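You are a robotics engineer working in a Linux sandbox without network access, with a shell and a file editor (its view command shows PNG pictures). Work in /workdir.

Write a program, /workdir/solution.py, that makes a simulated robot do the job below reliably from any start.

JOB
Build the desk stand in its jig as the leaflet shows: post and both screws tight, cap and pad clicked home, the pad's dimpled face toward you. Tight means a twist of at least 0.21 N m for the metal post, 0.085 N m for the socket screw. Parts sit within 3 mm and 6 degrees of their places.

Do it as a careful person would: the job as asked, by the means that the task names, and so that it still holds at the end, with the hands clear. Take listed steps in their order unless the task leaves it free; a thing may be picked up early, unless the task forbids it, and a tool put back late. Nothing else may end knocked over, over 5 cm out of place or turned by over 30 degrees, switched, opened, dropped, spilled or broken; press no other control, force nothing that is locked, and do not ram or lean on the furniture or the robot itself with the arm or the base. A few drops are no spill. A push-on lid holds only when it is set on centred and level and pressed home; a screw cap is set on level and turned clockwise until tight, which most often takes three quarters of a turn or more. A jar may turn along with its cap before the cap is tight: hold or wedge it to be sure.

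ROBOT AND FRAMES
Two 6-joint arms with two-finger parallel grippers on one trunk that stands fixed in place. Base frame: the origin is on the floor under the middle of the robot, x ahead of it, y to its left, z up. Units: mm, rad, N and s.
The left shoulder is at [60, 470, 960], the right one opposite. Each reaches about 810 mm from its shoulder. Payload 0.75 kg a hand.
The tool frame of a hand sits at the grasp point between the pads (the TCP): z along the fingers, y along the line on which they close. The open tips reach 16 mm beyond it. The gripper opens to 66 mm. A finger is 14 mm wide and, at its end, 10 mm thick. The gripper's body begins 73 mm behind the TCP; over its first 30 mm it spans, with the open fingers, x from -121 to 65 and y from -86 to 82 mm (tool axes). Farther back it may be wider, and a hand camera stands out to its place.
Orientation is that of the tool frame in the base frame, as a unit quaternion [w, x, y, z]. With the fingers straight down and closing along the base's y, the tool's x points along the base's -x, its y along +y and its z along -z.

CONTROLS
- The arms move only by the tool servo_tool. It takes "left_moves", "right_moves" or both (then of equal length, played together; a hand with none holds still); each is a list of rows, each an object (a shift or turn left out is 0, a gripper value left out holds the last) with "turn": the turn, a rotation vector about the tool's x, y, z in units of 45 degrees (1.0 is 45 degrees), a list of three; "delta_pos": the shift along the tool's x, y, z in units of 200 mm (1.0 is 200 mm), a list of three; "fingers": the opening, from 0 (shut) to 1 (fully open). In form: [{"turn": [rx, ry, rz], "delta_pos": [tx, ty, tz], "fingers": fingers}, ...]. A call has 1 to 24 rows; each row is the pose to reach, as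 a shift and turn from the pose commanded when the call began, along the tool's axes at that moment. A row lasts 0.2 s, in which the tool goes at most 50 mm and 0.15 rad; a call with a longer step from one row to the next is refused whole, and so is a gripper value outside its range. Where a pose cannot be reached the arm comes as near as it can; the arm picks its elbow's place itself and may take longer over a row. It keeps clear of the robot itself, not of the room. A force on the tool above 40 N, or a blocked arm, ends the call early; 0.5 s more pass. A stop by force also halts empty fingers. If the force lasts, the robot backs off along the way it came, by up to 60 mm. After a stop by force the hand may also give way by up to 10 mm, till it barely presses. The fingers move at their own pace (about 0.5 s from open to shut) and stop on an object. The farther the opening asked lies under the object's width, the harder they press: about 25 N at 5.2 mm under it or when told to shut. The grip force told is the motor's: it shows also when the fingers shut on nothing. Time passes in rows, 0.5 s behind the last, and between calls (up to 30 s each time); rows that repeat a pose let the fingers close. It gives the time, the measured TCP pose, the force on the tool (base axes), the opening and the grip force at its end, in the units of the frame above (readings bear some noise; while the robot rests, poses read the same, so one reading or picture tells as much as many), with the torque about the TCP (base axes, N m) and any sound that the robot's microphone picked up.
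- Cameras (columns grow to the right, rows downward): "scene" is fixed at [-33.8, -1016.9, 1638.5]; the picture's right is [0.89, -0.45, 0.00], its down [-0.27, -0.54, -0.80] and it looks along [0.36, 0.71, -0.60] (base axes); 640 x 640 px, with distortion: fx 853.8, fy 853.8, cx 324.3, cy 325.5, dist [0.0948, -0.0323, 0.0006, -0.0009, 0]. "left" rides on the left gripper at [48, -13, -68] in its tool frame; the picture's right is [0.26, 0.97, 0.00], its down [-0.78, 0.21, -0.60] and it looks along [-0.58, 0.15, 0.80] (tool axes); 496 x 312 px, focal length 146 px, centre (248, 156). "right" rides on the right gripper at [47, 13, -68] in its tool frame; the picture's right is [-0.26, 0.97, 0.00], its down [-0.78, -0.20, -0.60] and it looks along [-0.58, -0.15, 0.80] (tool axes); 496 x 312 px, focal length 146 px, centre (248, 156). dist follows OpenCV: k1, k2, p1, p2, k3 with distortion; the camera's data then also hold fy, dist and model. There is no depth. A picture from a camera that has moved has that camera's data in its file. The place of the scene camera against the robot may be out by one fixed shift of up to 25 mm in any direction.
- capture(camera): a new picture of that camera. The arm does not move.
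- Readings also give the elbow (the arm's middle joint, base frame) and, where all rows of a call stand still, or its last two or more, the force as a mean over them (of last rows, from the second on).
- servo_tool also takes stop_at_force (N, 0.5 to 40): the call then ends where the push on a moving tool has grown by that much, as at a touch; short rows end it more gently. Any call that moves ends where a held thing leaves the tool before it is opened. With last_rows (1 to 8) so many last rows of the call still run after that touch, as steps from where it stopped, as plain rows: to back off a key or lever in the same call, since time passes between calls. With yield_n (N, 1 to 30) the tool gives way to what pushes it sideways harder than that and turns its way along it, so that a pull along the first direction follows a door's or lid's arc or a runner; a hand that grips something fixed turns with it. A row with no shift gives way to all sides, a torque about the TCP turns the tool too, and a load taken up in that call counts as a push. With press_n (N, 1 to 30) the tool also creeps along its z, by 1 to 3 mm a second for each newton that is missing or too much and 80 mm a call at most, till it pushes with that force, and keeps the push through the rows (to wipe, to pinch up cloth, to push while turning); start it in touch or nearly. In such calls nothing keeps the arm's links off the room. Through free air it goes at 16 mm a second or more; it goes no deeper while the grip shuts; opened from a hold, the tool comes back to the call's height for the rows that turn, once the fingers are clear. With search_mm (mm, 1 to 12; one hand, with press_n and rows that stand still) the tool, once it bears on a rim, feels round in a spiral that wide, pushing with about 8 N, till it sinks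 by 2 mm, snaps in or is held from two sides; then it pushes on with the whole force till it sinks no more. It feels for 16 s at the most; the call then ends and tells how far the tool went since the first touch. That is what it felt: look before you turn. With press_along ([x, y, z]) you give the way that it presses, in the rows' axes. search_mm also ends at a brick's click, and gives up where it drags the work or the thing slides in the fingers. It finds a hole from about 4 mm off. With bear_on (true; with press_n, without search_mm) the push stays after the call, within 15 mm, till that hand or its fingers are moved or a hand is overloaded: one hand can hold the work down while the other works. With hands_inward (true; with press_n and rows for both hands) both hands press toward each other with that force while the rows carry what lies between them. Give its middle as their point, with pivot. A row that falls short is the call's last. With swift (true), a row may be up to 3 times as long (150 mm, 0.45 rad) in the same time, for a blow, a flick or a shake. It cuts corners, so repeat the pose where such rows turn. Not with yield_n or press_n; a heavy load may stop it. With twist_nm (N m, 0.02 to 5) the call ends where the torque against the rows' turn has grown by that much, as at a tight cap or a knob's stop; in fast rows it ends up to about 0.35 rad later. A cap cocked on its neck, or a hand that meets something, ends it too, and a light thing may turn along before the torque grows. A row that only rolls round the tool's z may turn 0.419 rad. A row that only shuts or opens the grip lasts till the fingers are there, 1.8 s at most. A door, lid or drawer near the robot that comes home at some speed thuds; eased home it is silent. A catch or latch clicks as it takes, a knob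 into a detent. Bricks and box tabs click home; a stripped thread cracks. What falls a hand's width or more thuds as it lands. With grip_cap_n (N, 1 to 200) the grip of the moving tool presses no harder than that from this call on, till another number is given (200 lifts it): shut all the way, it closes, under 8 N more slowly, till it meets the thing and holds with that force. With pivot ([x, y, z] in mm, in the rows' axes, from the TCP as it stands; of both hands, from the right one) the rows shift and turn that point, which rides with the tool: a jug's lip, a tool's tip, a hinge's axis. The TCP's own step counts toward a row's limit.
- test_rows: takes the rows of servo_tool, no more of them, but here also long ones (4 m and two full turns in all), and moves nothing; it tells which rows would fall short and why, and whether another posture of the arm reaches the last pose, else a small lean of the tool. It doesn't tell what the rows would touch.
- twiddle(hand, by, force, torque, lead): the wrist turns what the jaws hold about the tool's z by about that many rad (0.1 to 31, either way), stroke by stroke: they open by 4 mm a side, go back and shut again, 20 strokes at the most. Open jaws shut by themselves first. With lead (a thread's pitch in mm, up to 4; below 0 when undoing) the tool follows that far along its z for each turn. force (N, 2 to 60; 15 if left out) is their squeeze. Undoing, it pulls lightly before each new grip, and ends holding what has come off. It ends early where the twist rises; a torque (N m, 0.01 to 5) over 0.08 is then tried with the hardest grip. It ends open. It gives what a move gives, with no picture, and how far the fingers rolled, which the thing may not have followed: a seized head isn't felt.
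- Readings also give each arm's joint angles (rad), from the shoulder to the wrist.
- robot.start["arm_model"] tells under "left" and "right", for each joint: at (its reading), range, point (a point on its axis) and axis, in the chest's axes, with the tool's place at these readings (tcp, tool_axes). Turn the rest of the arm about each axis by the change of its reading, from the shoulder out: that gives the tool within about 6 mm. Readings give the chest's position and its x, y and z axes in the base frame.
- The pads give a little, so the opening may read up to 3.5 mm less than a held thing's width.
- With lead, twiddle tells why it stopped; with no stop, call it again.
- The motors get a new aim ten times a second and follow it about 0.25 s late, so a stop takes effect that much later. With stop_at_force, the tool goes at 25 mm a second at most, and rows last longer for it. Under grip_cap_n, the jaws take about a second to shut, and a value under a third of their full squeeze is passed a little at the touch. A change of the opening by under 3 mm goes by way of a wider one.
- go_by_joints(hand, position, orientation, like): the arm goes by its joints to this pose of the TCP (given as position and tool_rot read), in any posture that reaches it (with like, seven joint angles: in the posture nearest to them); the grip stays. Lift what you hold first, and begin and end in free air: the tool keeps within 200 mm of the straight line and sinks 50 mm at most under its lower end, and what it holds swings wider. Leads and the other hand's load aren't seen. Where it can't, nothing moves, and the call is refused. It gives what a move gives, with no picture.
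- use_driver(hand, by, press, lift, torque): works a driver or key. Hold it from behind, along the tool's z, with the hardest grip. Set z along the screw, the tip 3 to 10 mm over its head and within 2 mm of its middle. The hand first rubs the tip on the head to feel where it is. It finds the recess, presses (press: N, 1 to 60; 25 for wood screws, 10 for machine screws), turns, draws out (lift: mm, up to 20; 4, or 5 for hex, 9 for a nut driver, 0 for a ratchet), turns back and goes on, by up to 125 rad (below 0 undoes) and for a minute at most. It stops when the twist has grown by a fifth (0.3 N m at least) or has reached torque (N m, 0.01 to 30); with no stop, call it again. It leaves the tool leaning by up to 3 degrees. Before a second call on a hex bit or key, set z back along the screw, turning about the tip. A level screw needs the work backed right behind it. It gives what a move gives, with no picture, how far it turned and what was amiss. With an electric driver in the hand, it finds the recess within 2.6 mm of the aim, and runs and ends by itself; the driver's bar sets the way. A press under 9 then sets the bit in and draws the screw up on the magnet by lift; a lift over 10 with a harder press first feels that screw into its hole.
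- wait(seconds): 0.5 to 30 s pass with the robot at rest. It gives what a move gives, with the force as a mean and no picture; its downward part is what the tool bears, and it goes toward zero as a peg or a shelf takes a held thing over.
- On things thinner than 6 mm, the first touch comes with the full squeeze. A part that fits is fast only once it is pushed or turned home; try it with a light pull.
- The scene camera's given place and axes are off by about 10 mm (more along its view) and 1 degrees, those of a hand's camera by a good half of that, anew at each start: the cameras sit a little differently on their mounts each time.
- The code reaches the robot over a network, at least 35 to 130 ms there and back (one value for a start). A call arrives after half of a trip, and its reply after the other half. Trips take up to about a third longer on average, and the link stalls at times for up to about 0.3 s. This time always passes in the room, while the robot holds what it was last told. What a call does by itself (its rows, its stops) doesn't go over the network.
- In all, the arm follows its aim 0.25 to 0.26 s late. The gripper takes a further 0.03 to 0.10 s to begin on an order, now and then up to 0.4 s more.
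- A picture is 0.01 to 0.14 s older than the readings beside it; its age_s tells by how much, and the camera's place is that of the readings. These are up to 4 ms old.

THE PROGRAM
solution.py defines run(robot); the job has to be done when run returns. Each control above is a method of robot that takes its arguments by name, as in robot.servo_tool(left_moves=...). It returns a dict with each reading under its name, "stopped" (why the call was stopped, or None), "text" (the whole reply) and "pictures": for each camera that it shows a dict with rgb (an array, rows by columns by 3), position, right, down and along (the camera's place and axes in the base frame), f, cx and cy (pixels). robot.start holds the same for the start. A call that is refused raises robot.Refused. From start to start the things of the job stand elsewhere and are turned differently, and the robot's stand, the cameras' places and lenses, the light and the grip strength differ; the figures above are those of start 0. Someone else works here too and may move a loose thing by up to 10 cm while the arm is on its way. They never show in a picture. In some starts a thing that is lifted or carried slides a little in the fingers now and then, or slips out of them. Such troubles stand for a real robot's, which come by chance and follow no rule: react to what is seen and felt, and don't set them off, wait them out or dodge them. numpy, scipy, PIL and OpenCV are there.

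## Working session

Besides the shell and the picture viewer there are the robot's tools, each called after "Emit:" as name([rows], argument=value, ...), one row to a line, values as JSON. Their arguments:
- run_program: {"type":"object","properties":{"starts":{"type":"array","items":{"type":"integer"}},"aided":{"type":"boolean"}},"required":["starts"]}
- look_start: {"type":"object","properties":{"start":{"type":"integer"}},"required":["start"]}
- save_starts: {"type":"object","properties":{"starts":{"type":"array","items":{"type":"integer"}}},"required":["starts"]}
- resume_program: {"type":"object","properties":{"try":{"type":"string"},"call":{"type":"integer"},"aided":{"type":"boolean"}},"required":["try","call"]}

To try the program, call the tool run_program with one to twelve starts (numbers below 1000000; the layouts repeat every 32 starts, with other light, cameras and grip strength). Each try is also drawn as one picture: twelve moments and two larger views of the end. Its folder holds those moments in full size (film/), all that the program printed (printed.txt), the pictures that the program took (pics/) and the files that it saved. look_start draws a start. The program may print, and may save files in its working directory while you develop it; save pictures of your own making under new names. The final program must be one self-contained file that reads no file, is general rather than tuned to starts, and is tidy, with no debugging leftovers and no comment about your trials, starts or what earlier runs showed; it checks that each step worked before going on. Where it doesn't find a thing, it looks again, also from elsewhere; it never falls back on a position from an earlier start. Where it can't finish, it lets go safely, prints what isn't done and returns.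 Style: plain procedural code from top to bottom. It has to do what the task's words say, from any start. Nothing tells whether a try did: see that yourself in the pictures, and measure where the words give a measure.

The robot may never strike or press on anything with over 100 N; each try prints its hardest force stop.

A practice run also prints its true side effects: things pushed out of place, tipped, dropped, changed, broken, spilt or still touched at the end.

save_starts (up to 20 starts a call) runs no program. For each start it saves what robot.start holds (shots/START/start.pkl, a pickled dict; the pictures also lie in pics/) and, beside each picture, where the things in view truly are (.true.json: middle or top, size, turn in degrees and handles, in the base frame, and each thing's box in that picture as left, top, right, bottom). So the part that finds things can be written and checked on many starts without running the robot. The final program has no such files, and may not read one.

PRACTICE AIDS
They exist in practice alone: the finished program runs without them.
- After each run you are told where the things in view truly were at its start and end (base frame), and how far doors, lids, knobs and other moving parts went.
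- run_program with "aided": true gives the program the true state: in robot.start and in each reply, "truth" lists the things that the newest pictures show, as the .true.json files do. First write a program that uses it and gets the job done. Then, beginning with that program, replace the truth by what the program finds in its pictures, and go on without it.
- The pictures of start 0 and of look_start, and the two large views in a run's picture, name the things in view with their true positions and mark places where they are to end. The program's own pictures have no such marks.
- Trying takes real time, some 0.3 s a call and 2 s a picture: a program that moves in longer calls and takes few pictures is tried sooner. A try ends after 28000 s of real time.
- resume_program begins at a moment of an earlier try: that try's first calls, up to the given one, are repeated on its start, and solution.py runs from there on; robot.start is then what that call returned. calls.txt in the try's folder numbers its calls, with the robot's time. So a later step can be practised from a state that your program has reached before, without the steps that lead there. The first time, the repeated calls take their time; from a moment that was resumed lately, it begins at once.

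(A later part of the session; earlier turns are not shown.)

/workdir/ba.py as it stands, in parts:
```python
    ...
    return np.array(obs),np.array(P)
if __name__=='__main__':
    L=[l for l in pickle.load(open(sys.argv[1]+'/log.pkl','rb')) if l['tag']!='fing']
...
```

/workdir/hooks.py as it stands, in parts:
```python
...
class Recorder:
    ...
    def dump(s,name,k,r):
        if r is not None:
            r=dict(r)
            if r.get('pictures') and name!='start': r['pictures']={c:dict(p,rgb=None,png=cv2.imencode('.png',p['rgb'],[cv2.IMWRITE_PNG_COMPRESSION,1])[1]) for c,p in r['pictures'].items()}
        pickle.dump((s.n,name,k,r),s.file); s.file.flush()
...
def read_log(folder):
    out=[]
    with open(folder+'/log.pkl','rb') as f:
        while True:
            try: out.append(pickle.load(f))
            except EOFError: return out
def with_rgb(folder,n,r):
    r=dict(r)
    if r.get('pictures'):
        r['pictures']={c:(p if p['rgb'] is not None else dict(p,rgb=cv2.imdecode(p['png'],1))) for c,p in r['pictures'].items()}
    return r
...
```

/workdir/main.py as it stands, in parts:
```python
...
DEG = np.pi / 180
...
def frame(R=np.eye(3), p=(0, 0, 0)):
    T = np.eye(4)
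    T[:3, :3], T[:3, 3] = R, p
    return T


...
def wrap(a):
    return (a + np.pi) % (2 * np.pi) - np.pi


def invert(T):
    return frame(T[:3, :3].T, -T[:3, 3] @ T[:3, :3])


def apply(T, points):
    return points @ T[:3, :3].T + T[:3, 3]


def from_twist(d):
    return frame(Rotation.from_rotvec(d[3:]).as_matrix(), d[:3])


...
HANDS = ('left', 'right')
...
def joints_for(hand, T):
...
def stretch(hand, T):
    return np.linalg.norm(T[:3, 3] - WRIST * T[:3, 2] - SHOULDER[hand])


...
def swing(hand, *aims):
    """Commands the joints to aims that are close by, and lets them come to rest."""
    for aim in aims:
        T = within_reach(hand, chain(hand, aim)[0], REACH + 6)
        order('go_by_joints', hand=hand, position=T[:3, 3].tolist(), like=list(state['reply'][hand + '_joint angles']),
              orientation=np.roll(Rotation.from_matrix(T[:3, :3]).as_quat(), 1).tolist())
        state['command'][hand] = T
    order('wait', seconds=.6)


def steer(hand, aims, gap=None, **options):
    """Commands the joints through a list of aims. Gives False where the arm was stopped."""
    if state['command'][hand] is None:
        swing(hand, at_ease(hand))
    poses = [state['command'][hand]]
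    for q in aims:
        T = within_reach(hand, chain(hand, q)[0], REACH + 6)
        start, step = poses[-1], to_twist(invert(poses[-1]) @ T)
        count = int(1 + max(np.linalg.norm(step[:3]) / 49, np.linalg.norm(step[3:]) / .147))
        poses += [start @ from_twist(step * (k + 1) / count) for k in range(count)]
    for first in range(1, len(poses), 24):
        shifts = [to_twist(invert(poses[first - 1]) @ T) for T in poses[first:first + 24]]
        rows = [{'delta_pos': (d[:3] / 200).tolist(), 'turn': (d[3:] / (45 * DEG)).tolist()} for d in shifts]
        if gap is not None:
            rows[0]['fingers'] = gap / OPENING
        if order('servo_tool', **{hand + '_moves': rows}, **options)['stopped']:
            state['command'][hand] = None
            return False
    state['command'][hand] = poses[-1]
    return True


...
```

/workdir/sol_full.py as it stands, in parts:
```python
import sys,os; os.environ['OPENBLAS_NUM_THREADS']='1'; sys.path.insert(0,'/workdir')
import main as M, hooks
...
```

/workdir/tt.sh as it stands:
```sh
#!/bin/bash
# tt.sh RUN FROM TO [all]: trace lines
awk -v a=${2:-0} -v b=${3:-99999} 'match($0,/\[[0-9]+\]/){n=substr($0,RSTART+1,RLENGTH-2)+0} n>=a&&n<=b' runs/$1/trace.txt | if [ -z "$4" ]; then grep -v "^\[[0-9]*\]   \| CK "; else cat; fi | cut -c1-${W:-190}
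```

```bash
cd /workdir; W=170 ./tt.sh 037_start0 1169 1900 | cut -c1-170 | head -90
```

```text
[1169] PLAN holder right cost 3.0 tilt 24 w 17.5 
[1173] approach holder 0.54 est[ 464 -311  750] err(-0.9 -1.2 0.0) tilt 0 yaw 102/103
[1193] pick holder   gap 17.1 est[ 464 -311  776] err(-0.2 -1.3 -0.8) tilt 0 yaw 102/102
[1198] bring holder  (1.5 1.2 26.1) gap 17.1 est[ 416 -183  936] err(0.4 -0.4 -0.1) tilt 1 yaw -88/-88
[1237] (1.5 1.2 26.1) lined (1.2 0.9 21.7)
s6:5.5 s2:2.6 [1241] enter holder True (0.8 0.6 13.4) gap 17.2 est[ 415 -184  923] err(-0.2 -2.1 1.0) tilt 1 yaw -88/-88
s2:2.7 s2:0.3 s2:3.5 s2:2.5 s2:0.1 s2:0.0 s2:0.0 [1256]   look r holder:0.61 in(-36.0 -0.0 14.8) lean(1.4 1.0) (1.0 1.6 4.0)
[1259] (1.0 1.6 4.0) wiggle 1.5: -0.2 (1.2 0.9 4.0)
s2:-0.0 s2:-0.0 [1264]   look r holder:0.63 in(-36.0 0.0 14.8) lean(1.7 1.7) (1.4 1.4 3.3)
[1267] (1.4 1.4 3.3) wiggle 3.0: -0.7 (1.2 0.7 3.8)
s2:0.0 s2:0.2 [1272]   look r holder:0.65 in(-36.0 0.1 14.8) lean(2.0 2.3) (1.3 1.1 3.1)
[1275] (1.3 1.1 3.1) wiggle 4.5: -0.5 (1.0 0.6 3.5)
s2:-0.1 s2:0.2 [1280]   look r holder:0.65 in(-36.0 0.1 14.8) lean(2.7 3.1) (1.1 1.1 2.7)
[1280] lower holder False (1.1 1.1 2.7) gap 17.2 est[ 417 -183  912] err(-0.3 -1.6 1.4) tilt 4 yaw -84/-84
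[1284] bring holder  (1.4 2.0 26.1) gap 17.2 est[ 417 -182  936] err(-0.1 -0.7 0.7) tilt 0 yaw -91/-91
[1326] (1.4 2.0 26.1) lined (0.0 1.5 19.4)
s3:2.4 s2:1.9 s2:0.2 [1333]   look r holder:0.66 in(-36.2 0.2 14.9) lean(0.4 0.0) (0.6 2.8 14.4)
[1357] (0.6 2.8 14.4) lined (0.5 1.2 19.5)
s4:3.8 s2:2.5 [1361] enter holder True (0.1 -0.1 12.9) gap 17.2 est[ 415 -184  922] err(0.3 -1.8 0.2) tilt 1 yaw -90/-90
s2:2.7 s2:0.9 s2:2.9 s2:0.9 s2:2.9 s2:1.0 s2:2.0 s2:0.1 s2:0.1 [1379] lower holder True (0.5 0.6 -1.0) gap 17.2 est[ 416 -183  908] err(-0.3 -2.2 0.4) tilt 2 yaw -90/-90
[1382] let_go holder True  est[ 415 -184  909] err(0.3 -1.6 1.4) tilt 0 yaw -90/-90
[1382] PLAN cup2 right cost 4.8 tilt 24 w 22 
[1387] approach cup2 0.72 est[559 -75 766] err(1.7 -1.4 0.2) tilt 0
[1398] pick cup2   gap 21.2 est[561 -75 794] err(1.7 -1.7 0.6) tilt 0
[1403] bring cup2  (-0.4 2.3 11.8) gap 21.2 est[ 415 -181  934] err(0.5 -1.1 -1.0) tilt 1
[1442] (-0.4 2.3 11.8) lined (0.2 1.2 6.2)
s3:3.3 s2:0.6 s2:2.5 [1448] enter cup2 True (0.6 0.8 -0.2) gap 21.2 est[ 416 -183  922] err(0.3 -1.8 -1.1) tilt 2
[1451] let_go cup2 True  est[ 416 -183  922] err(0.6 -1.2 -0.1) tilt 0
[1451] PLAN screw2 left cost 8.0 tilt 24 w 9.6 relay [335.  45.]
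[1456] approach screw2 0.46 est[598 127 750] err(2.0 -0.2 -0.0) tilt 0
[1473] pick screw2   gap 9.1 est[596 127 774] err(1.7 -1.7 0.5) tilt 1
s2:2.6 s2:0.9 s2:0.0 [1491]   look l post:0.22 screw2:0.52
[1491] set_down screw2   est[333  44 750] err(0.5 -1.3 0.0) tilt 0
[1491] PLAN screw2 right cost 2.1 tilt 12 w 9.6 
[1496] approach screw2 0.66 est[335  44 750] err(2.1 -1.0 -0.0) tilt 0
[1516] pick screw2   gap 8.7 est[336  45 776] err(2.4 -0.1 -0.2) tilt 2
[1520] bring screw2  (0.4 0.3 14.8) gap 8.7 est[ 415 -183  937] err(1.4 -1.8 -0.8) tilt 3
[1552] (0.4 0.3 14.8) lined (0.5 0.4 8.6)
s6:5.3 s2:2.6 s2:0.4 s2:2.5 [1560] enter screw2 True (1.3 -0.0 -2.2) gap 8.6 est[ 416 -184  920] err(1.2 -1.5 -0.7) tilt 1
[1563] let_go screw2 True  est[ 415 -184  921] err(0.1 -2.4 0.1) tilt 0
[1584] stroke 3.20 gap 8.6 F 25 dz -0.5 z 932.2 [('arm', [416, -64, 893], 0, -89), ('met', [415, -44, 850], 0, 97), ('soc', [415, -182, 930], 0, -10)]
[1594] stroke 3.20 gap 8.6 F 25 dz -0.7 z 931.9 [('arm', [416, -64, 892], 0, -89), ('met', [415, -44, 850], 0, 97), ('soc', [416, -182, 929], 0, 167)]
[1604] stroke 3.19 gap 8.7 F 25 dz -0.5 z 931.3 [('arm', [416, -64, 892], 0, -89), ('met', [415, -44, 850], 0, 97), ('soc', [415, -182, 929], 0, -15)]
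[1623] stroke 3.20 gap 8.5 F 25 dz -0.6 z 931.2 [('arm', [416, -64, 892], 0, -89), ('met', [415, -44, 850], 0, 97), ('soc', [416, -182, 928], 0, 165)]
[1633] stroke 3.19 gap 8.8 F 25 dz -0.6 z 930.9 [('arm', [415, -64, 892], 0, -89), ('met', [415, -44, 850], 0, 97), ('soc', [416, -182, 928], 0, -16)]
[1646] stroke 3.19 gap 9.0 F 26 dz -0.6 z 930.9 [('arm', [415, -64, 892], 1, -89), ('met', [415, -44, 850], 0, 97), ('soc', [416, -182, 927], 0, 163)]
[1656] stroke 3.19 gap 8.5 F 25 dz -0.4 z 930.4 [('arm', [416, -65, 892], 0, -89), ('met', [415, -44, 850], 0, 97), ('soc', [415, -182, 927], 0, -18)]
[1675] stroke 3.20 gap 8.8 F 25 dz -0.4 z 930.1 [('arm', [416, -64, 892], 1, -89), ('met', [415, -44, 850], 0, 97), ('soc', [416, -182, 926], 0, 161)]
[1688] stroke 3.20 gap 8.9 F 25 dz -0.6 z 929.8 [('arm', [415, -64, 892], 0, -89), ('met', [415, -44, 850], 0, 97), ('soc', [415, -182, 926], 0, -21)]
[1698] stroke 3.19 gap 8.9 F 25 dz -0.6 z 930.0 [('arm', [415, -64, 892], 1, -89), ('met', [415, -44, 850], 0, 97), ('soc', [416, -182, 925], 0, 159)]
[1708] stroke 3.19 gap 9.2 F 26 dz -0.6 z 929.5 [('arm', [415, -64, 892], 1, -89), ('met', [415, -44, 850], 0, 97), ('soc', [416, -182, 925], 1, -22)]
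[1718] stroke 3.18 gap 8.3 F 25 dz -0.5 z 929.4 [('arm', [416, -64, 893], 1, -89), ('met', [415, -44, 850], 0, 97), ('soc', [416, -181, 925], 1, -179)]
[1734] stroke 3.18 gap 8.9 F 25 dz -1.2 z 929.5 [('arm', [416, -63, 893], 2, -89), ('met', [415, -43, 851], 0, 97), ('soc', [416, -181, 925], 2, 155)]
[1750] stroke 3.20 gap 9.0 F 25 dz -1.3 z 929.4 [('arm', [416, -63, 893], 1, -89), ('met', [415, -44, 851], 0, 97), ('soc', [416, -181, 925], 1, 152)]
[1763] stroke 3.19 gap 9.0 F 25 dz -0.8 z 929.1 [('arm', [416, -64, 893], 1, -88), ('met', [415, -44, 850], 0, 97), ('soc', [416, -181, 925], 1, 148)]
[1776] stroke 3.19 gap 9.0 F 24 dz -0.8 z 929.1 [('arm', [416, -64, 892], 1, -88), ('met', [415, -44, 850], 0, 97), ('soc', [416, -182, 925], 1, 145)]
0.12 0.09 0.05 0.03 [1785]   look r screw2:0.65
[1791] stroke 3.18 gap 8.9 F 25 dz -0.8 z 929.0 [('arm', [416, -64, 892], 1, -88), ('met', [415, -44, 850], 0, 97), ('soc', [416, -181, 925], 1, 141)]
0.14 0.12 0.13 [1799]   look r screw2:0.67
[1805] stroke 3.18 gap 8.9 F 25 dz -0.7 z 929.2 [('arm', [417, -63, 893], 2, -88), ('met', [415, -43, 851], 0, 97), ('soc', [416, -181, 925], 2, 137)]
0.13 0.12 0.09 [1812]   look r screw2:0.47
[1812] tighten screw2   est[ 416 -184  915] err(0.8 -1.9 -0.8) tilt 0
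[1812] PLAN pad right cost 1.0 tilt 0 w 8 
[1817] approach pad 0.58 est[ 586 -447  759] err(1.2 -3.9 -0.1) tilt 0 yaw -91/-91
[1828] pick pad   gap 7.3 est[ 585 -448  803] err(0.9 -3.5 -2.0) tilt 0 yaw -91/-91
[1832] bring pad  (0.4 0.9 28.9) gap 7.3 est[ 416 -217  952] err(0.8 -0.7 -1.3) tilt 1 yaw -90/-89
[1850] (0.4 0.9 28.9) lined (0.8 1.2 20.5)
s4:4.8 s2:0.9 s2:0.5 [1856] enter pad True (1.9 0.4 14.3) gap 7.3 est[ 417 -217  937] err(0.4 -2.3 -1.8) tilt 1 yaw -90/-90
[1858] glide (0.4 -0.7 8.4)
s3:-0.4 s3:-0.2 s3:-0.2 s3:0.3 s3:2.4 s3:2.1 s3:4.4 s3:2.1 s3:2.2 [1877] go_by_joints  snap F [-1.2, -0.6, 6.1] gap 7.3 (1.4 -0.9 -4.3)
s3:0.7 [1878] press_home pad True (2.1 -0.6 -5.0) gap 7.3 est[ 417 -218  918] err(0.3 -3.2 -2.2) tilt 1 yaw -90/-90
[1881] let_go pad True  est[ 416 -218  923] err(0.9 -2.6 3.7) tilt 0 yaw -90/-90
```

```bash
cd /workdir; cat > rp.py <<'EOF'
"""dev only: rp.py RUN CK N1 N2 ...: replays from a checkpoint with the run's own code and draws overlays at those calls"""
import sys,os; os.environ['OPENBLAS_NUM_THREADS']='1'
import hooks,cv2,numpy as np
from dev import sheet
def pics(run,ns,crop=(100,0,400,230),S=2):
    log=hooks.read_log('runs/'+run); out=[];lab=[]
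    caps=[(n,r) for n,name,k,r in log if name=='capture']
    for n in ns:
        m,r=min(caps,key=lambda c:abs(c[0]-n)); p=list(hooks.with_rgb(0,0,r)['pictures'].values())[0]['rgb']
        p=(255*(p/255)**.7).astype(np.uint8)[crop[1]:crop[3],crop[0]:crop[2]]
        p=cv2.resize(p,None,fx=S,fy=S,interpolation=cv2.INTER_CUBIC); cv2.putText(p,str(m),(5,20),0,.7,(255,0,0),2); out.append(p)
        print(m,[(t['name'][:9],[round(c,1) for c in t['centre']],t['tilt'],int(t['yaw'])) for t in r.get('truth') or [] if any(k in t['name'] for k in os.environ.get('T','zzz').split(','))])
    c=min(3,len(out)); out+=[0*out[0]]*(-len(out)%c)
    cv2.imwrite('v/a.png',np.vstack([np.hstack(out[i:i+c]) for i in range(0,len(out),c)])[...,::-1])
if __name__=='__main__': pics(sys.argv[1],[int(a) for a in sys.argv[2:]])
EOF
T=dome,foot,weight python rp.py 038_start2 393 396 399 415 425 435; ./tt.sh 038_start2 372 436 all
```

```text
393 [('foot plat', [359.0, 56.0, 784.0], 0, -90), ('steel wei', [365.0, 56.0, 765.0], 0, -149), ('steel wei', [365.0, 56.0, 771.0], 0, -119), ('base dome', [327.0, 366.0, 791.0], 0, -159)]
395 [('foot plat', [359.0, 56.0, 784.0], 0, -90), ('steel wei', [365.0, 56.0, 765.0], 0, -149), ('steel wei', [365.0, 56.0, 771.0], 0, -119), ('base dome', [366.0, 53.0, 850.0], 2, 156)]
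399 [('foot plat', [359.0, 56.0, 784.0], 0, -90), ('steel wei', [365.0, 56.0, 765.0], 0, -149), ('steel wei', [365.0, 56.0, 771.0], 0, -119), ('base dome', [366.0, 54.0, 795.0], 3, 157)]
415 [('foot plat', [359.0, 55.0, 784.0], 0, -90), ('steel wei', [365.0, 55.0, 765.0], 0, -150), ('steel wei', [365.0, 56.0, 771.0], 0, -119), ('base dome', [366.0, 54.0, 794.0], 9, 158)]
425 [('foot plat', [359.0, 55.0, 784.0], 0, -90), ('steel wei', [365.0, 55.0, 765.0], 0, -149), ('steel wei', [365.0, 56.0, 771.0], 0, -119), ('base dome', [366.0, 56.0, 790.0], 12, 159)]
435 [('foot plat', [359.0, 56.0, 784.0], 0, -90), ('steel wei', [365.0, 55.0, 765.0], 0, -149), ('steel wei', [365.0, 56.0, 771.0], 0, -119), ('base dome', [365.0, 56.0, 788.0], 13, 159)]
[372]   look l weight2:0.74
[372] let_go weight2 True  est[362  59 767] err(-2.9 3.2 -1.4) tilt 0
[372] CK weight2
[372] PLAN dome left cost 0.9 tilt 0 w 39 
[374]   look l board:0.00 dome:0.62
[376]   look l board:0.00 dome:0.58
[376] approach dome 0.62 est[319 371 750] err(-6.9 3.8 0.0) tilt 0
[378]   look l board:0.02 dome:0.58
[390]   settle 4 (0.4 -0.3 0.0) trim (-2.5 1.3 -1.1) stretch 282
[393]   look l board:0.03 dome:0.56 in(3.2 0.1 41.3) lean(-1.3 0.2) 
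[393] pick dome   gap 37.4 est[321 370 775] err(-5.8 4.2 0.5) tilt 0
[395]   look l dome:0.58 in(3.2 0.0 41.0) lean(0.3 -0.1) (0.8 -1.1 73.3)
[397]   look l dome:0.58 in(3.3 0.0 40.8) lean(0.4 -0.4) (1.2 -0.6 56.4)
[399]   look l dome:0.60 in(3.4 0.0 40.7) lean(0.3 -0.7) (1.1 -0.4 18.7)
[399] bring dome  (1.1 -0.4 18.7) gap 37.4 est[363  58 780] err(-2.7 4.3 3.6) tilt 3
[399] CK dome_hover
[414]   settle 5 (0.6 -0.4 3.5) trim (-0.7 1.4 -2.4) stretch 526
[415]   look l dome:0.46 in(4.1 0.0 40.2) lean(0.5 -0.6) (1.4 -2.8 17.3)
[424]   settle 3 (-0.1 0.1 -0.5) trim (0.2 1.2 0.8) stretch 523
[425]   look l dome:0.30 in(4.6 0.0 39.9) lean(0.5 -1.2) (1.3 -0.6 13.1)
[431]   settle 2 (0.1 0.2 -0.3) trim (0.0 0.8 1.3) stretch 521
[432]   look l dome:0.23 in(4.6 0.0 39.9) lean(0.3 -0.5) (1.3 -1.2 12.9)
[432] (1.1 -0.4 18.7) lined (1.3 -1.2 12.9)
s5:1.5 [435]   look l dome:0.58 in(8.8 -0.0 39.6) lean(4.1 -7.0) (-1.0 2.5 11.7)
```

View /workdir/v/a.png

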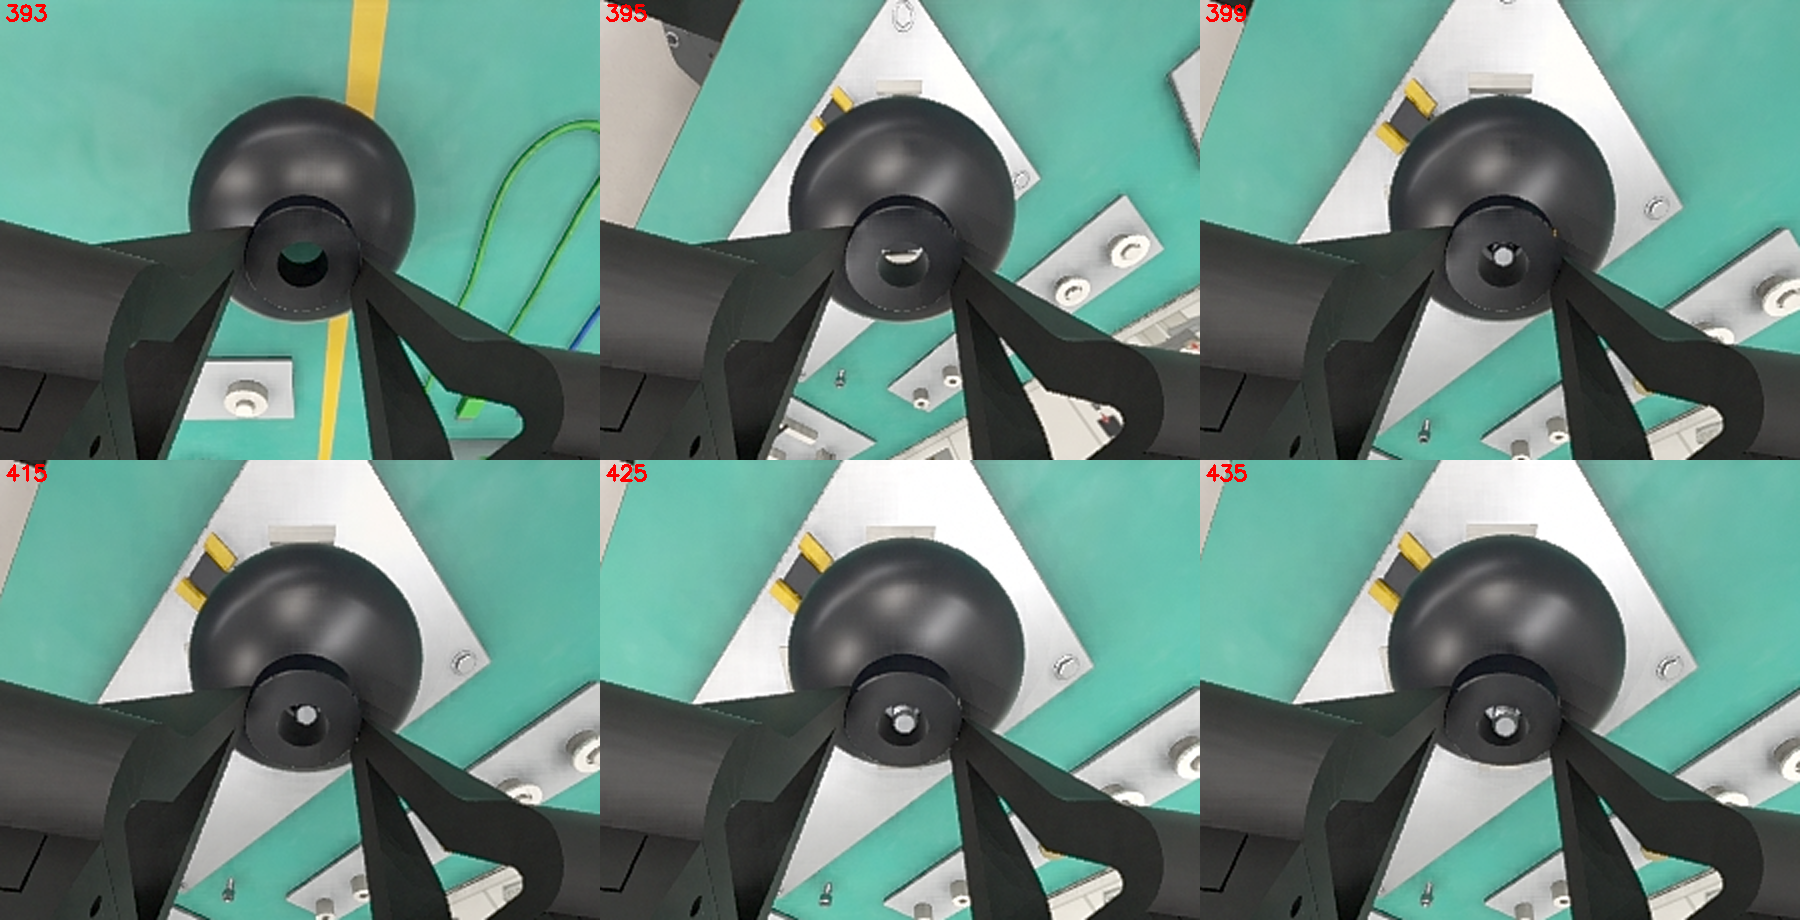

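```bash
cd /workdir; cat > lg.py <<'EOF'
"""dev only: lg.py RUN FROM TO: readings of the calls"""
import sys,hooks,numpy as np
np.set_printoptions(suppress=True,precision=1,linewidth=200)
for n,name,k,r in hooks.read_log('runs/'+sys.argv[1]):
    if int(sys.argv[2])<=n<=int(sys.argv[3]) and name!='capture':
        h=k.get('hand') or ('left' if 'left_moves' in k else 'right' if 'right_moves' in k else None)
        if h: last=h
        h=h or last
        print(n,name[:5],h[0],len(k.get(h+'_moves',[])),r.get('refused') or (np.array(r[h+'_position']),np.array(r[h+'_joint angles'])[[0,1,3,4,5,6]].round(2).tolist(),r[h+'_finger_gap'],r[h+'_force'],(r['stopped'] or '')[:200]))
EOF
python lg.py 038_start1 2050 2064; for s in 0 1 2 3; do python - <<EOF
import hooks
L=hooks.read_log('runs/038_start$s')
print($s,[max(r.get(h+'_gripper_force',0) for n,name,k,r in L) for h in ('left','right')])
EOF
done
```

```text
2051 servo l 24 (array([ 247. ,  -77.7, 1006.5]), [1.22, 0.95, 0.21, 0.08, 1.86, 1.86], 64.4, [5.5, 9.1, -2.9], '')
2052 servo l 4 (array([ 246.9,  -77.7, 1006.6]), [1.22, 0.95, 0.21, 0.08, 1.86, 1.86], 64.4, [4.5, 9.4, -1.7], '')
2054 servo l 24 (array([ 247.1,  -78.2, 1006.3]), [1.22, 0.96, 0.21, 0.08, 1.85, 1.86], 64.1, [5.0, 10.2, -2.9], '')
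2055 servo l 5 (array([ 247.2,  -78.2, 1006.3]), [1.22, 0.95, 0.21, 0.08, 1.85, 1.86], 64.2, [5.0, 9.4, -3.8], '')
2057 servo l 24 (array([ 247.2,  -78.7, 1006.2]), [1.22, 0.95, 0.21, 0.08, 1.85, 1.86], 64.2, [5.2, 9.2, -1.4], '')
2058 servo l 7 (array([ 180.2,  -28.2, 1004.9]), [1.28, 0.46, 1.12, 0.13, 1.44, 1.72], 65.7, [4.7, -12.1, 2.0], '')
2059 servo r 24 (array([  56.9, -107. , 1220.9]), [1.07, 0.17, 1.56, 1.62, 2.05, -1.35], 65.9, [0.8, 0.5, 1.9], '')
2060 servo r 8 (array([  56.8, -106.9, 1220.4]), [1.07, 0.17, 1.56, 1.62, 2.05, -1.35], 65.9, [-0.6, 0.6, 3.0], '')
2062 servo r 24 (array([  71. , -126.9, 1217.6]), [1.04, 0.19, 1.58, 1.63, 2.17, -1.46], 65.9, [-4.1, 0.6, 0.0], '')
2063 servo r 24 (array([ 260.9,  -87. , 1010.1]), [0.76, 0.16, 1.73, 0.83, 1.26, -0.16], 65.6, [-1.4, -3.4, -1.1], 'stopped in row 24 (right hand): the force on the tool passed its limit at 45 N (the readings are from after the stop) (hand on the other arm); the commanded pose is now the measured one')
2064 servo l 24 (array([273.5, -29.1, 979. ]), [1.13, 0.7, 0.78, 0.09, 1.63, 1.85], 65.7, [-0.4, -0.8, 2.3], 'stopped in row 3 (left hand): the force on the tool passed its limit at 40 N (the readings are from after the stop) (hand on the other arm); the commanded pose is now the measured one')
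0 [25.8, 25.4]
1 [34.0, 0.3]
2 [33.9, 0.3]
3 [33.8, 33.7]
```

View /workdir/runs/038_start1/film.png

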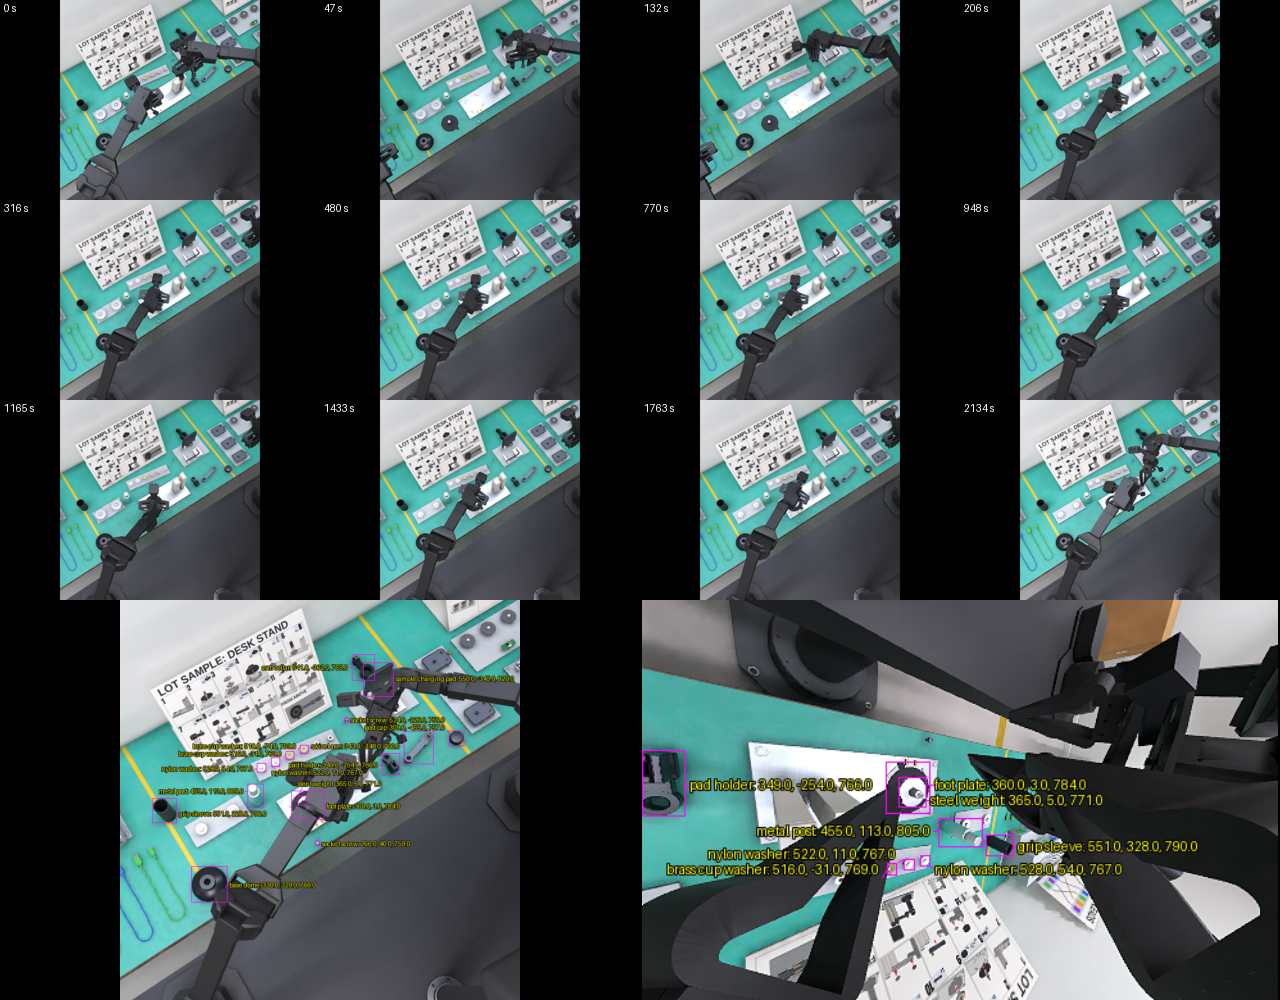

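```bash
cd /workdir; cat > cmdtrack.py <<'EOF'
import sys,hooks,numpy as np
from main import *
np.set_printoptions(suppress=True,precision=1,linewidth=200)
for run in sys.argv[1:]:
    cmd={}; shown=0
    for n,name,k,r in hooks.read_log('runs/'+run):
        if name=='go_by_joints' and 'refused' not in r: cmd[k['hand']]=frame(Rotation.from_quat(np.roll(k['orientation'],-1)).as_matrix(),k['position'])
        if r and 'refused' in r: print(run,n,'refused',r['refused'][:200])
        if name=='servo_tool':
            for h in HANDS:
                if h+'_moves' in k and h in cmd:
                    T0=cmd[h]; rows=[T0@from_twist(np.r_[np.array(w.get('delta_pos',[0,0,0]))*200,np.array(w.get('turn',[0,0,0]))*45*DEG]) for w in k[h+'_moves']]
                    cmd[h]=rows[-1]; d=np.linalg.norm(cmd[h][:3,3]-r[h+'_position'])
                    if r['stopped']: del cmd[h]
                    elif d>22 and shown<2:
                        shown+=1; print(run,n,h,'off %.0f'%d,T0[:3,3],'->',cmd[h][:3,3],r[h+'_position'],[joints_for(h,T).round(2).tolist() for T in rows[::6]+rows[-1:]],[int(stretch(h,T)) for T in rows[::3]],r['text'][:400].replace('\n','|'))
EOF
python cmdtrack.py 038_start0 038_start1 038_start2 038_start3
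```

```text
038_start0 16 left off 24 [441.1   2.1 993.5] -> [ 519.1   52.3 1012.2] [517.4, 52.8, 987.8] [[0.91, 0.77, 0.6, -0.08, 1.49, 0.3], [0.81, 0.61, 0.92, -0.26, 1.09, 0.53], [0.81, 0.61, 0.92, -0.26, 1.09, 0.53]] [593, 572, 566, 566] time: 26.7|left_position: [517.4, 52.8, 987.8]|left_tool_rot: [0.255, 0.166, 0.951, -0.047]|left_force: [11.1, -11.7, 2.2]|left_mean force: [10.74, -11.78, 1.76]|left_moment: [0.17, 0.11, 0.06]|left_finger_gap: 65.9|left_gripper_force: 0.1|left_joint angles: [0.81, 0.642, 0.0, 0.941, -0.251, 1.091, 0.527]|left_elbow: [218.5, 304.2, 1164.7]|right_position: [267.5, -471.7, 1052.1]|right_tool_rot: [0
038_start0 82 left off 24 [362.7  78.8 783.9] -> [365.7  71.2 829.2] [361.5, 78.2, 806.9] [[1.06, 0.83, 1.16, -0.37, 1.36, -0.9], [1.06, 0.8, 1.16, -0.37, 1.4, -0.91], [1.06, 0.8, 1.16, -0.37, 1.4, -0.91]] [536, 537, 537] time: 157.6|left_position: [361.5, 78.2, 806.9]|left_tool_rot: [-0.111, 0.843, 0.495, 0.182]|left_force: [2.7, -4.3, -6.2]|left_mean force: [2.76, -4.2, -5.48]|left_moment: [-0.15, -0.15, -0.08]|left_finger_gap: 15.1|left_gripper_force: 24.9|left_joint angles: [1.058, 0.838, 0.0, 1.173, -0.367, 1.386, -0.908]|left_elbow: [190.0, 239.1, 1115.9]|right_position: [270.7, -464.8, 1053.5]|right_tool_rot
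038_start1 16 left off 26 [441.1   2.1 993.5] -> [ 519.1   52.3 1012.2] [518.7, 51.4, 986.7] [[0.91, 0.77, 0.6, -0.08, 1.49, 0.3], [0.81, 0.61, 0.92, -0.26, 1.09, 0.53], [0.81, 0.61, 0.92, -0.26, 1.09, 0.53]] [593, 572, 566, 566] time: 27.1|left_position: [518.7, 51.4, 986.7]|left_tool_rot: [0.255, 0.164, 0.952, -0.046]|left_force: [10.3, -11.7, 1.8]|left_mean force: [10.44, -10.97, 1.55]|left_moment: [0.09, 0.18, 0.03]|left_finger_gap: 65.7|left_gripper_force: 0.1|left_joint angles: [0.812, 0.654, 0.0, 0.925, -0.253, 1.098, 0.531]|left_elbow: [218.0, 300.9, 1164.3]|right_position: [269.1, -469.2, 1051.5]|right_tool_rot: [
038_start1 626 left off 25 [367.1   5.9 804.6] -> [367.7   1.2 848.4] [365.0, 7.7, 824.5] [[1.01, 0.72, 1.21, -0.07, 1.03, 0.33], [1.01, 0.71, 1.22, -0.08, 1.02, 0.35], [1.01, 0.71, 1.22, -0.08, 1.02, 0.35]] [530, 528, 528] time: 654.5|left_position: [365.0, 7.7, 824.5]|left_tool_rot: [0.082, 0.344, 0.935, -0.02]|left_force: [6.5, -10.1, -2.9]|left_mean force: [5.94, -9.31, -3.6]|left_moment: [0.12, 0.13, 0.04]|left_finger_gap: 14.7|left_gripper_force: 32.5|left_joint angles: [1.012, 0.747, 0.0, 1.229, -0.08, 1.014, 0.344]|left_elbow: [191.0, 257.2, 1136.8]|right_position: [277.5, -476.0, 1052.8]|right_tool_rot: [0.0
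038_start2 16 left off 25 [441.1   2.1 993.5] -> [ 519.1   52.3 1012.2] [517.5, 52.0, 987.1] [[0.92, 0.75, 0.61, -0.08, 1.48, 0.31], [0.81, 0.61, 0.92, -0.26, 1.09, 0.53], [0.81, 0.61, 0.92, -0.26, 1.09, 0.53]] [592, 571, 566, 566] time: 26.1|left_position: [517.5, 52.0, 987.1]|left_tool_rot: [0.257, 0.164, 0.952, -0.045]|left_force: [11.3, -10.6, 2.3]|left_mean force: [10.25, -10.94, 1.43]|left_moment: [0.07, 0.16, 0.06]|left_finger_gap: 65.9|left_gripper_force: 0.0|left_joint angles: [0.813, 0.649, 0.0, 0.932, -0.258, 1.096, 0.536]|left_elbow: [218.1, 304.0, 1163.4]|right_position: [271.3, -472.4, 1050.8]|right_tool_rot: [
038_start2 78 left off 27 [347.3  14.6 791.8] -> [350.    8.5 838.1] [344.9, 16.1, 812.6] [[1.0, 0.76, 1.21, 0.03, 1.07, 0.55], [1.0, 0.73, 1.2, 0.03, 1.11, 0.55], [1.0, 0.73, 1.2, 0.03, 1.11, 0.55]] [529, 530, 530] time: 148.7|left_position: [344.9, 16.1, 812.6]|left_tool_rot: [0.008, 0.217, 0.976, -0.027]|left_force: [0.6, -0.2, -5.0]|left_mean force: [0.31, -1.05, -4.34]|left_moment: [-0.12, -0.11, -0.02]|left_finger_gap: 8.5|left_gripper_force: 33.5|left_joint angles: [1.0, 0.771, 0.0, 1.216, 0.03, 1.105, 0.548]|left_elbow: [195.6, 258.3, 1136.1]|right_position: [266.1, -474.2, 1052.8]|right_tool_rot: [-0
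038_start3 16 left off 26 [441.1   2.1 993.5] -> [ 519.1   52.3 1012.2] [519.9, 52.2, 986.7] [[0.91, 0.78, 0.59, -0.08, 1.49, 0.3], [0.81, 0.61, 0.92, -0.26, 1.09, 0.53], [0.81, 0.61, 0.92, -0.26, 1.09, 0.53]] [594, 572, 566, 566] time: 27.2|left_position: [519.9, 52.2, 986.7]|left_tool_rot: [0.256, 0.165, 0.951, -0.046]|left_force: [11.3, -10.7, 1.9]|left_mean force: [10.6, -11.32, 2.09]|left_moment: [0.11, 0.17, 0.04]|left_finger_gap: 66.0|left_gripper_force: 0.1|left_joint angles: [0.81, 0.654, 0.0, 0.923, -0.255, 1.098, 0.529]|left_elbow: [220.7, 303.0, 1158.9]|right_position: [271.2, -470.6, 1053.2]|right_tool_rot: [0.
038_start3 76 right off 33 [323.   75.2 793.7] -> [325.   80.9 841.9] [320.2, 71.5, 810.1] [[1.1, 0.82, 1.12, 0.1, 0.83, -0.23], [1.1, 0.79, 1.12, 0.09, 0.86, -0.22], [1.1, 0.79, 1.12, 0.09, 0.86, -0.22]] [541, 542, 542] time: 158.5|left_position: [278.9, 476.5, 1050.8]|left_tool_rot: [0.011, 0.011, 0.999, 0.03]|left_force: [-0.2, 0.6, -1.4]|left_mean force: [0.11, 0.44, -0.57]|left_moment: [-0.09, -0.16, 0.01]|left_finger_gap: 27.9|left_gripper_force: 0.1|left_joint angles: [0.026, -0.478, 0.0, 2.061, -0.059, 1.539, 0.003]|left_elbow: [-26.5, 471.8, 1255.3]|right_position: [320.2, 71.5, 810.1]|right_tool_rot: [0.
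```

```bash
cd /workdir; sed -i 's/d>22/d>42/; s/r\[.text.\]\[:400\].replace(.\\n.,.|.)/[l for l in r["text"].split("\\n") if not l.startswith(("left_","right_","chest","time"))]/' cmdtrack.py; python cmdtrack.py 038_start0 038_start1 038_start2 038_start3 | cut -c1-700
```

```text
038_start1 1851 left off 70 [500.5 129.  868.9] -> [499.  126.1 807.2] [512.6, 118.8, 875.9] [[0.52, 0.78, 1.17, 0.45, 1.13, -1.51], [0.53, 0.83, 1.19, 0.46, 1.07, -1.54]] [535, 533] ["left joints allow a turn about the tool's z of: [1.571, -4.538]"]
038_start1 1947 left off 120 [ 332.8    2.1 1007.1] -> [ 433.2   21.5 1008.1] [320.9, -2.8, 1044.2] [[1.07, 0.73, 0.5, -0.04, 1.86, 1.5], [0.96, 0.76, 0.59, -0.17, 1.63, 0.87], [0.94, 0.77, 0.57, -0.2, 1.6, 0.74], [0.94, 0.77, 0.57, -0.2, 1.6, 0.74]] [598, 593, 594, 595, 595] ['left hand out of reach, approached as far as the arm can: row 1 (row 1: the arm is stretched; short by 10.0 mm and 0.017 rad)', "left joints allow a turn about the tool's z of: [4.538, -1.396]"]
```

```bash
cd /workdir; python lg.py 038_start1 1846 1860; python lg.py 038_start1 1943 1950; cat runs/038_start1/printed.txt | tail -20 | cut -c1-300; python rp.py 038_start1 1848 1852 1855
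```

```text
1847 servo r 6 (array([451.5, -66.7, 776.7]), [0.82, 0.93, 1.03, -0.06, 1.13, 0.56], 66.0, [-6.1, -7.0, 1.8], '')
1849 servo r 21 (array([ 279.9, -474.9, 1050.5]), [0.03, -0.5, 2.08, -0.06, 1.51, 0.03], 66.0, [4.4, 0.7, 1.0], '')
1850 servo l 24 (array([496. , 126.3, 889.6]), [0.54, 0.7, 1.14, 0.39, 1.21, -1.43], 66.0, [-0.5, 0.2, 2.4], '')
1851 servo l 6 (array([512.6, 118.8, 875.9]), [0.52, 0.71, 1.18, 0.46, 1.08, -1.45], 65.4, [-6.9, 6.7, 32.5], '')
1854 servo l 10 (array([502.6, 129.1, 807. ]), [0.53, 0.82, 1.21, 0.44, 1.03, -1.53], 66.0, [-2.0, 1.4, 2.6], '')
1856 servo l 24 (array([ 362. ,  310.4, 1028.1]), [0.51, -0.06, 1.75, -0.04, 1.44, 0.95], 66.0, [6.2, -4.2, 1.4], '')
1857 servo l 4 (array([ 361.6,  310.7, 1028.1]), [0.51, -0.06, 1.75, -0.04, 1.45, 0.95], 66.0, [5.8, -2.7, 0.9], '')
1859 servo l 11 (array([ 359.4,  160.7, 1025.4]), [0.82, 0.25, 1.36, -0.04, 1.53, 1.61], 66.0, [-4.6, 5.1, -3.3], '')
1943 servo l 13 (array([ 362.7,   27.5, 1020.4]), [0.99, 0.76, 0.53, -0.04, 1.86, 0.89], 66.0, [-7.7, 11.6, -5.5], '')
1945 servo l 11 (array([ 328. ,   -3.1, 1018.4]), [1.07, 0.83, 0.4, -0.04, 1.92, 1.49], 66.0, [3.4, -4.0, 2.5], '')
1947 servo l 13 (array([ 320.9,   -2.8, 1044.2]), [1.09, 0.84, 0.28, -0.06, 1.99, 1.51], 66.0, [-3.2, 5.5, -1.2], '')
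1949 servo l 18 (array([ 321.8,   -3.4, 1035.3]), [1.09, 0.87, 0.27, -0.06, 2.0, 1.52], 66.0, [1.8, -5.8, 0.7], '')
Traceback (most recent call last):
  File "solution.py", line 5, in run
    M.run(hooks.Recorder(robot))
    ~~~~~^^^^^^^^^^^^^^^^^^^^^^^
  File "/workdir/main.py", line 1745, in run
    park(hand)
    ~~~~^^^^^^
  File "/workdir/main.py", line 911, in park
    travel(hand, place)
    ~~~~~~^^^^^^^^^^^^^
  File "/workdir/main.py", line 905, in travel
    move(hand, *over, goal, gap=gap)
    ~~~~^^^^^^^^^^^^^^^^^^^^^^^^^^^^
  File "/workdir/main.py", line 797, in move
    raise RuntimeError('the ' + hand + ' arm was stopped')
RuntimeError: the left arm was stopped
1848 []
1852 []
1855 []
```

View /workdir/v/a.png

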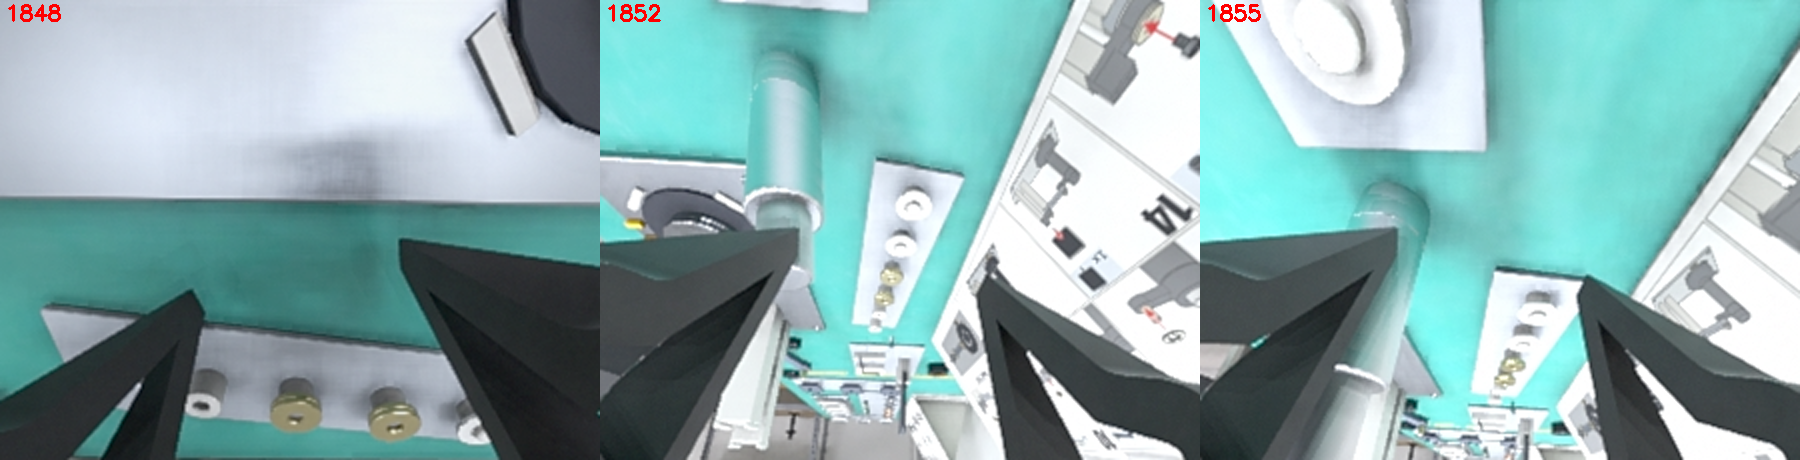

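```bash
cd /workdir; cat > inhand.py <<'EOF'
"""dev only: true pose of a held thing against the hand's reading, at each picture"""
import sys,hooks,numpy as np
from main import *
np.set_printoptions(suppress=True,precision=1,linewidth=200)
run,key,a,b=sys.argv[1],sys.argv[2],int(sys.argv[3]),int(sys.argv[4])
for n,name,k,r in hooks.read_log('runs/'+run):
    if name!='capture' and r and 'refused' not in r: last=r
    if a<=n<=b and name=='capture':
        h=k['camera']; T=frame(Rotation.from_quat(np.roll(last[h+'_tool_rot'],-1)).as_matrix(),last[h+'_position'])
        c=[t for t in r.get('truth') or [] if key in t['name']]
        if c:
            t=min(c,key=lambda t:np.linalg.norm(T[:3,3]-t['centre']))
            print(n,h[0],'%.0fs'%last['time'],apply(invert(T),np.array(t['centre'])),'yaw %.0f rel %.1f tilt %d gap %.1f'%(t['yaw'],wrap(t['yaw']*DEG-np.arctan2(T[1,1],T[0,1]))/DEG,t['tilt'],last[h+'_finger_gap']))
EOF
python inhand.py 038_start1 foot 66 400; echo; python inhand.py 038_start2 dome 374 416;  echo; python inhand.py 038_start3 dome 360 440
```

```text
67 l 144s [11.1 -5.5 48.7] yaw -68 rel -134.2 tilt 0 gap 33.8
69 l 147s [ 7.9 -4.7 10. ] yaw -68 rel -134.1 tilt 0 gap 33.8
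84 l 162s [ 6.1 -5.9  6.6] yaw -68 rel -134.2 tilt 0 gap 14.8
86 l 166s [ 4.6 -6.7  9.3] yaw -85 rel -128.7 tilt 0 gap 14.8
88 l 168s [ 4.8 -6.4  9.4] yaw -86 rel -128.7 tilt 1 gap 14.8
95 l 174s [ 5.1 -6.6  9.2] yaw -86 rel -128.6 tilt 1 gap 14.8
111 l 189s [ 4.9 -6.5  8.8] yaw -86 rel -128.6 tilt 1 gap 14.8
127 l 204s [ 4.8 -6.4  9.6] yaw -84 rel -126.9 tilt 1 gap 14.7
130 l 206s [ 4.9 -5.8  8.8] yaw -84 rel -127.2 tilt 1 gap 14.7
140 l 215s [ 5.1 -6.1  9.1] yaw -83 rel -126.8 tilt 1 gap 14.7
156 l 230s [ 4.5 -6.5  8.7] yaw -83 rel -126.5 tilt 1 gap 14.7
160 l 233s [ 5.2 -6.3  9.4] yaw -83 rel -126.7 tilt 1 gap 14.7
165 l 237s [ 4.6 -6.1  9.6] yaw -83 rel -126.7 tilt 1 gap 14.7
181 l 252s [ 5.2 -6.8  8.7] yaw -82 rel -126.5 tilt 1 gap 14.7
197 l 267s [ 4.4 -6.5  8.7] yaw -82 rel -126.5 tilt 1 gap 14.7
213 l 282s [ 4.7 -6.7  9. ] yaw -82 rel -126.6 tilt 1 gap 14.7
218 l 286s [ 5.1 -6.1  9.6] yaw -82 rel -126.6 tilt 1 gap 14.7
228 l 295s [ 5.5 -6.6  8.6] yaw -81 rel -126.2 tilt 1 gap 14.7
238 l 304s [ 5.2 -6.4  9.4] yaw -80 rel -125.9 tilt 1 gap 14.7
242 l 307s [ 5.4 -6.4  9. ] yaw -80 rel -125.8 tilt 1 gap 14.7
247 l 311s [ 5.6 -6.5  9.6] yaw -80 rel -125.8 tilt 1 gap 14.7
251 l 314s [ 4.7 -6.8  9.5] yaw -80 rel -126.5 tilt 1 gap 14.7
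264 l 326s [ 5.  -6.6  8.9] yaw -80 rel -126.3 tilt 1 gap 14.7
280 l 341s [ 4.5 -6.4  9.2] yaw -80 rel -126.2 tilt 1 gap 14.7
283 l 343s [ 5.3 -7.3  9.7] yaw -80 rel -126.2 tilt 1 gap 14.7
296 l 355s [ 4.9 -6.2  8.9] yaw -80 rel -125.6 tilt 1 gap 14.7
312 l 370s [ 4.9 -6.9  9.2] yaw -80 rel -125.7 tilt 1 gap 14.7
325 l 382s [ 4.8 -6.3  9.6] yaw -80 rel -125.7 tilt 1 gap 14.7
330 l 386s [ 4.5 -6.7  9.4] yaw -80 rel -125.8 tilt 1 gap 14.7
343 l 398s [ 4.7 -6.3  9. ] yaw -80 rel -125.8 tilt 1 gap 14.7
347 l 401s [ 5.  -6.4  9.5] yaw -79 rel -125.2 tilt 1 gap 14.7
363 l 416s [ 5.1 -6.2  9.5] yaw -79 rel -125.3 tilt 1 gap 14.7
368 l 420s [ 4.7 -6.7  9.7] yaw -79 rel -125.4 tilt 1 gap 14.7
384 l 435s [ 4.8 -6.7  8.7] yaw -78 rel -125.0 tilt 1 gap 14.7
400 l 450s [ 4.4 -6.4  9. ] yaw -78 rel -125.4 tilt 1 gap 14.7

374 l 452s [ 4.2  2.2 65.9] yaw -160 rel 119.4 tilt 0 gap 57.0
376 l 454s [ 6.2  3.  42.6] yaw -160 rel 119.3 tilt 0 gap 57.0
378 l 456s [ 4.8  2.2 30.6] yaw -160 rel 119.3 tilt 0 gap 57.0
393 l 471s [ 2.6  2.8 26.2] yaw -159 rel 120.1 tilt 0 gap 37.4
395 l 476s [ 6.1  5.4 26.2] yaw 156 rel 121.1 tilt 2 gap 37.4
397 l 478s [ 6.1  6.1 26.1] yaw 156 rel 120.7 tilt 2 gap 37.4
399 l 481s [ 6.   5.  26.1] yaw 157 rel 120.9 tilt 3 gap 37.4
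415 l 496s [ 7.5  5.5 25.2] yaw 158 rel 122.7 tilt 9 gap 37.4

361 l 482s [31.3  9.6 59.2] yaw 136 rel 94.7 tilt 0 gap 57.0
363 l 484s [21.7  9.7 38.3] yaw 136 rel 95.0 tilt 0 gap 57.0
365 l 487s [17.8 10.2 29.6] yaw 136 rel 95.0 tilt 0 gap 57.0
377 l 500s [12.4  8.5 25.2] yaw 136 rel 96.0 tilt 0 gap 38.1
379 l 504s [14.3  4.6 26.4] yaw 122 rel 94.0 tilt 1 gap 38.1
381 l 506s [13.5  5.  26.3] yaw 121 rel 93.8 tilt 1 gap 38.1
383 l 510s [14.6  6.7 26.4] yaw 122 rel 94.2 tilt 1 gap 38.1
399 l 526s [13.8  7.1 26.3] yaw 121 rel 94.2 tilt 1 gap 38.1
415 l 541s [12.9  7.6 26.7] yaw 123 rel 96.0 tilt 6 gap 37.7
431 l 557s [13.3  6.8 25.5] yaw 123 rel 96.0 tilt 1 gap 37.7
434 l 559s [13.9  6.8 25. ] yaw 124 rel 97.2 tilt 1 gap 37.6
```

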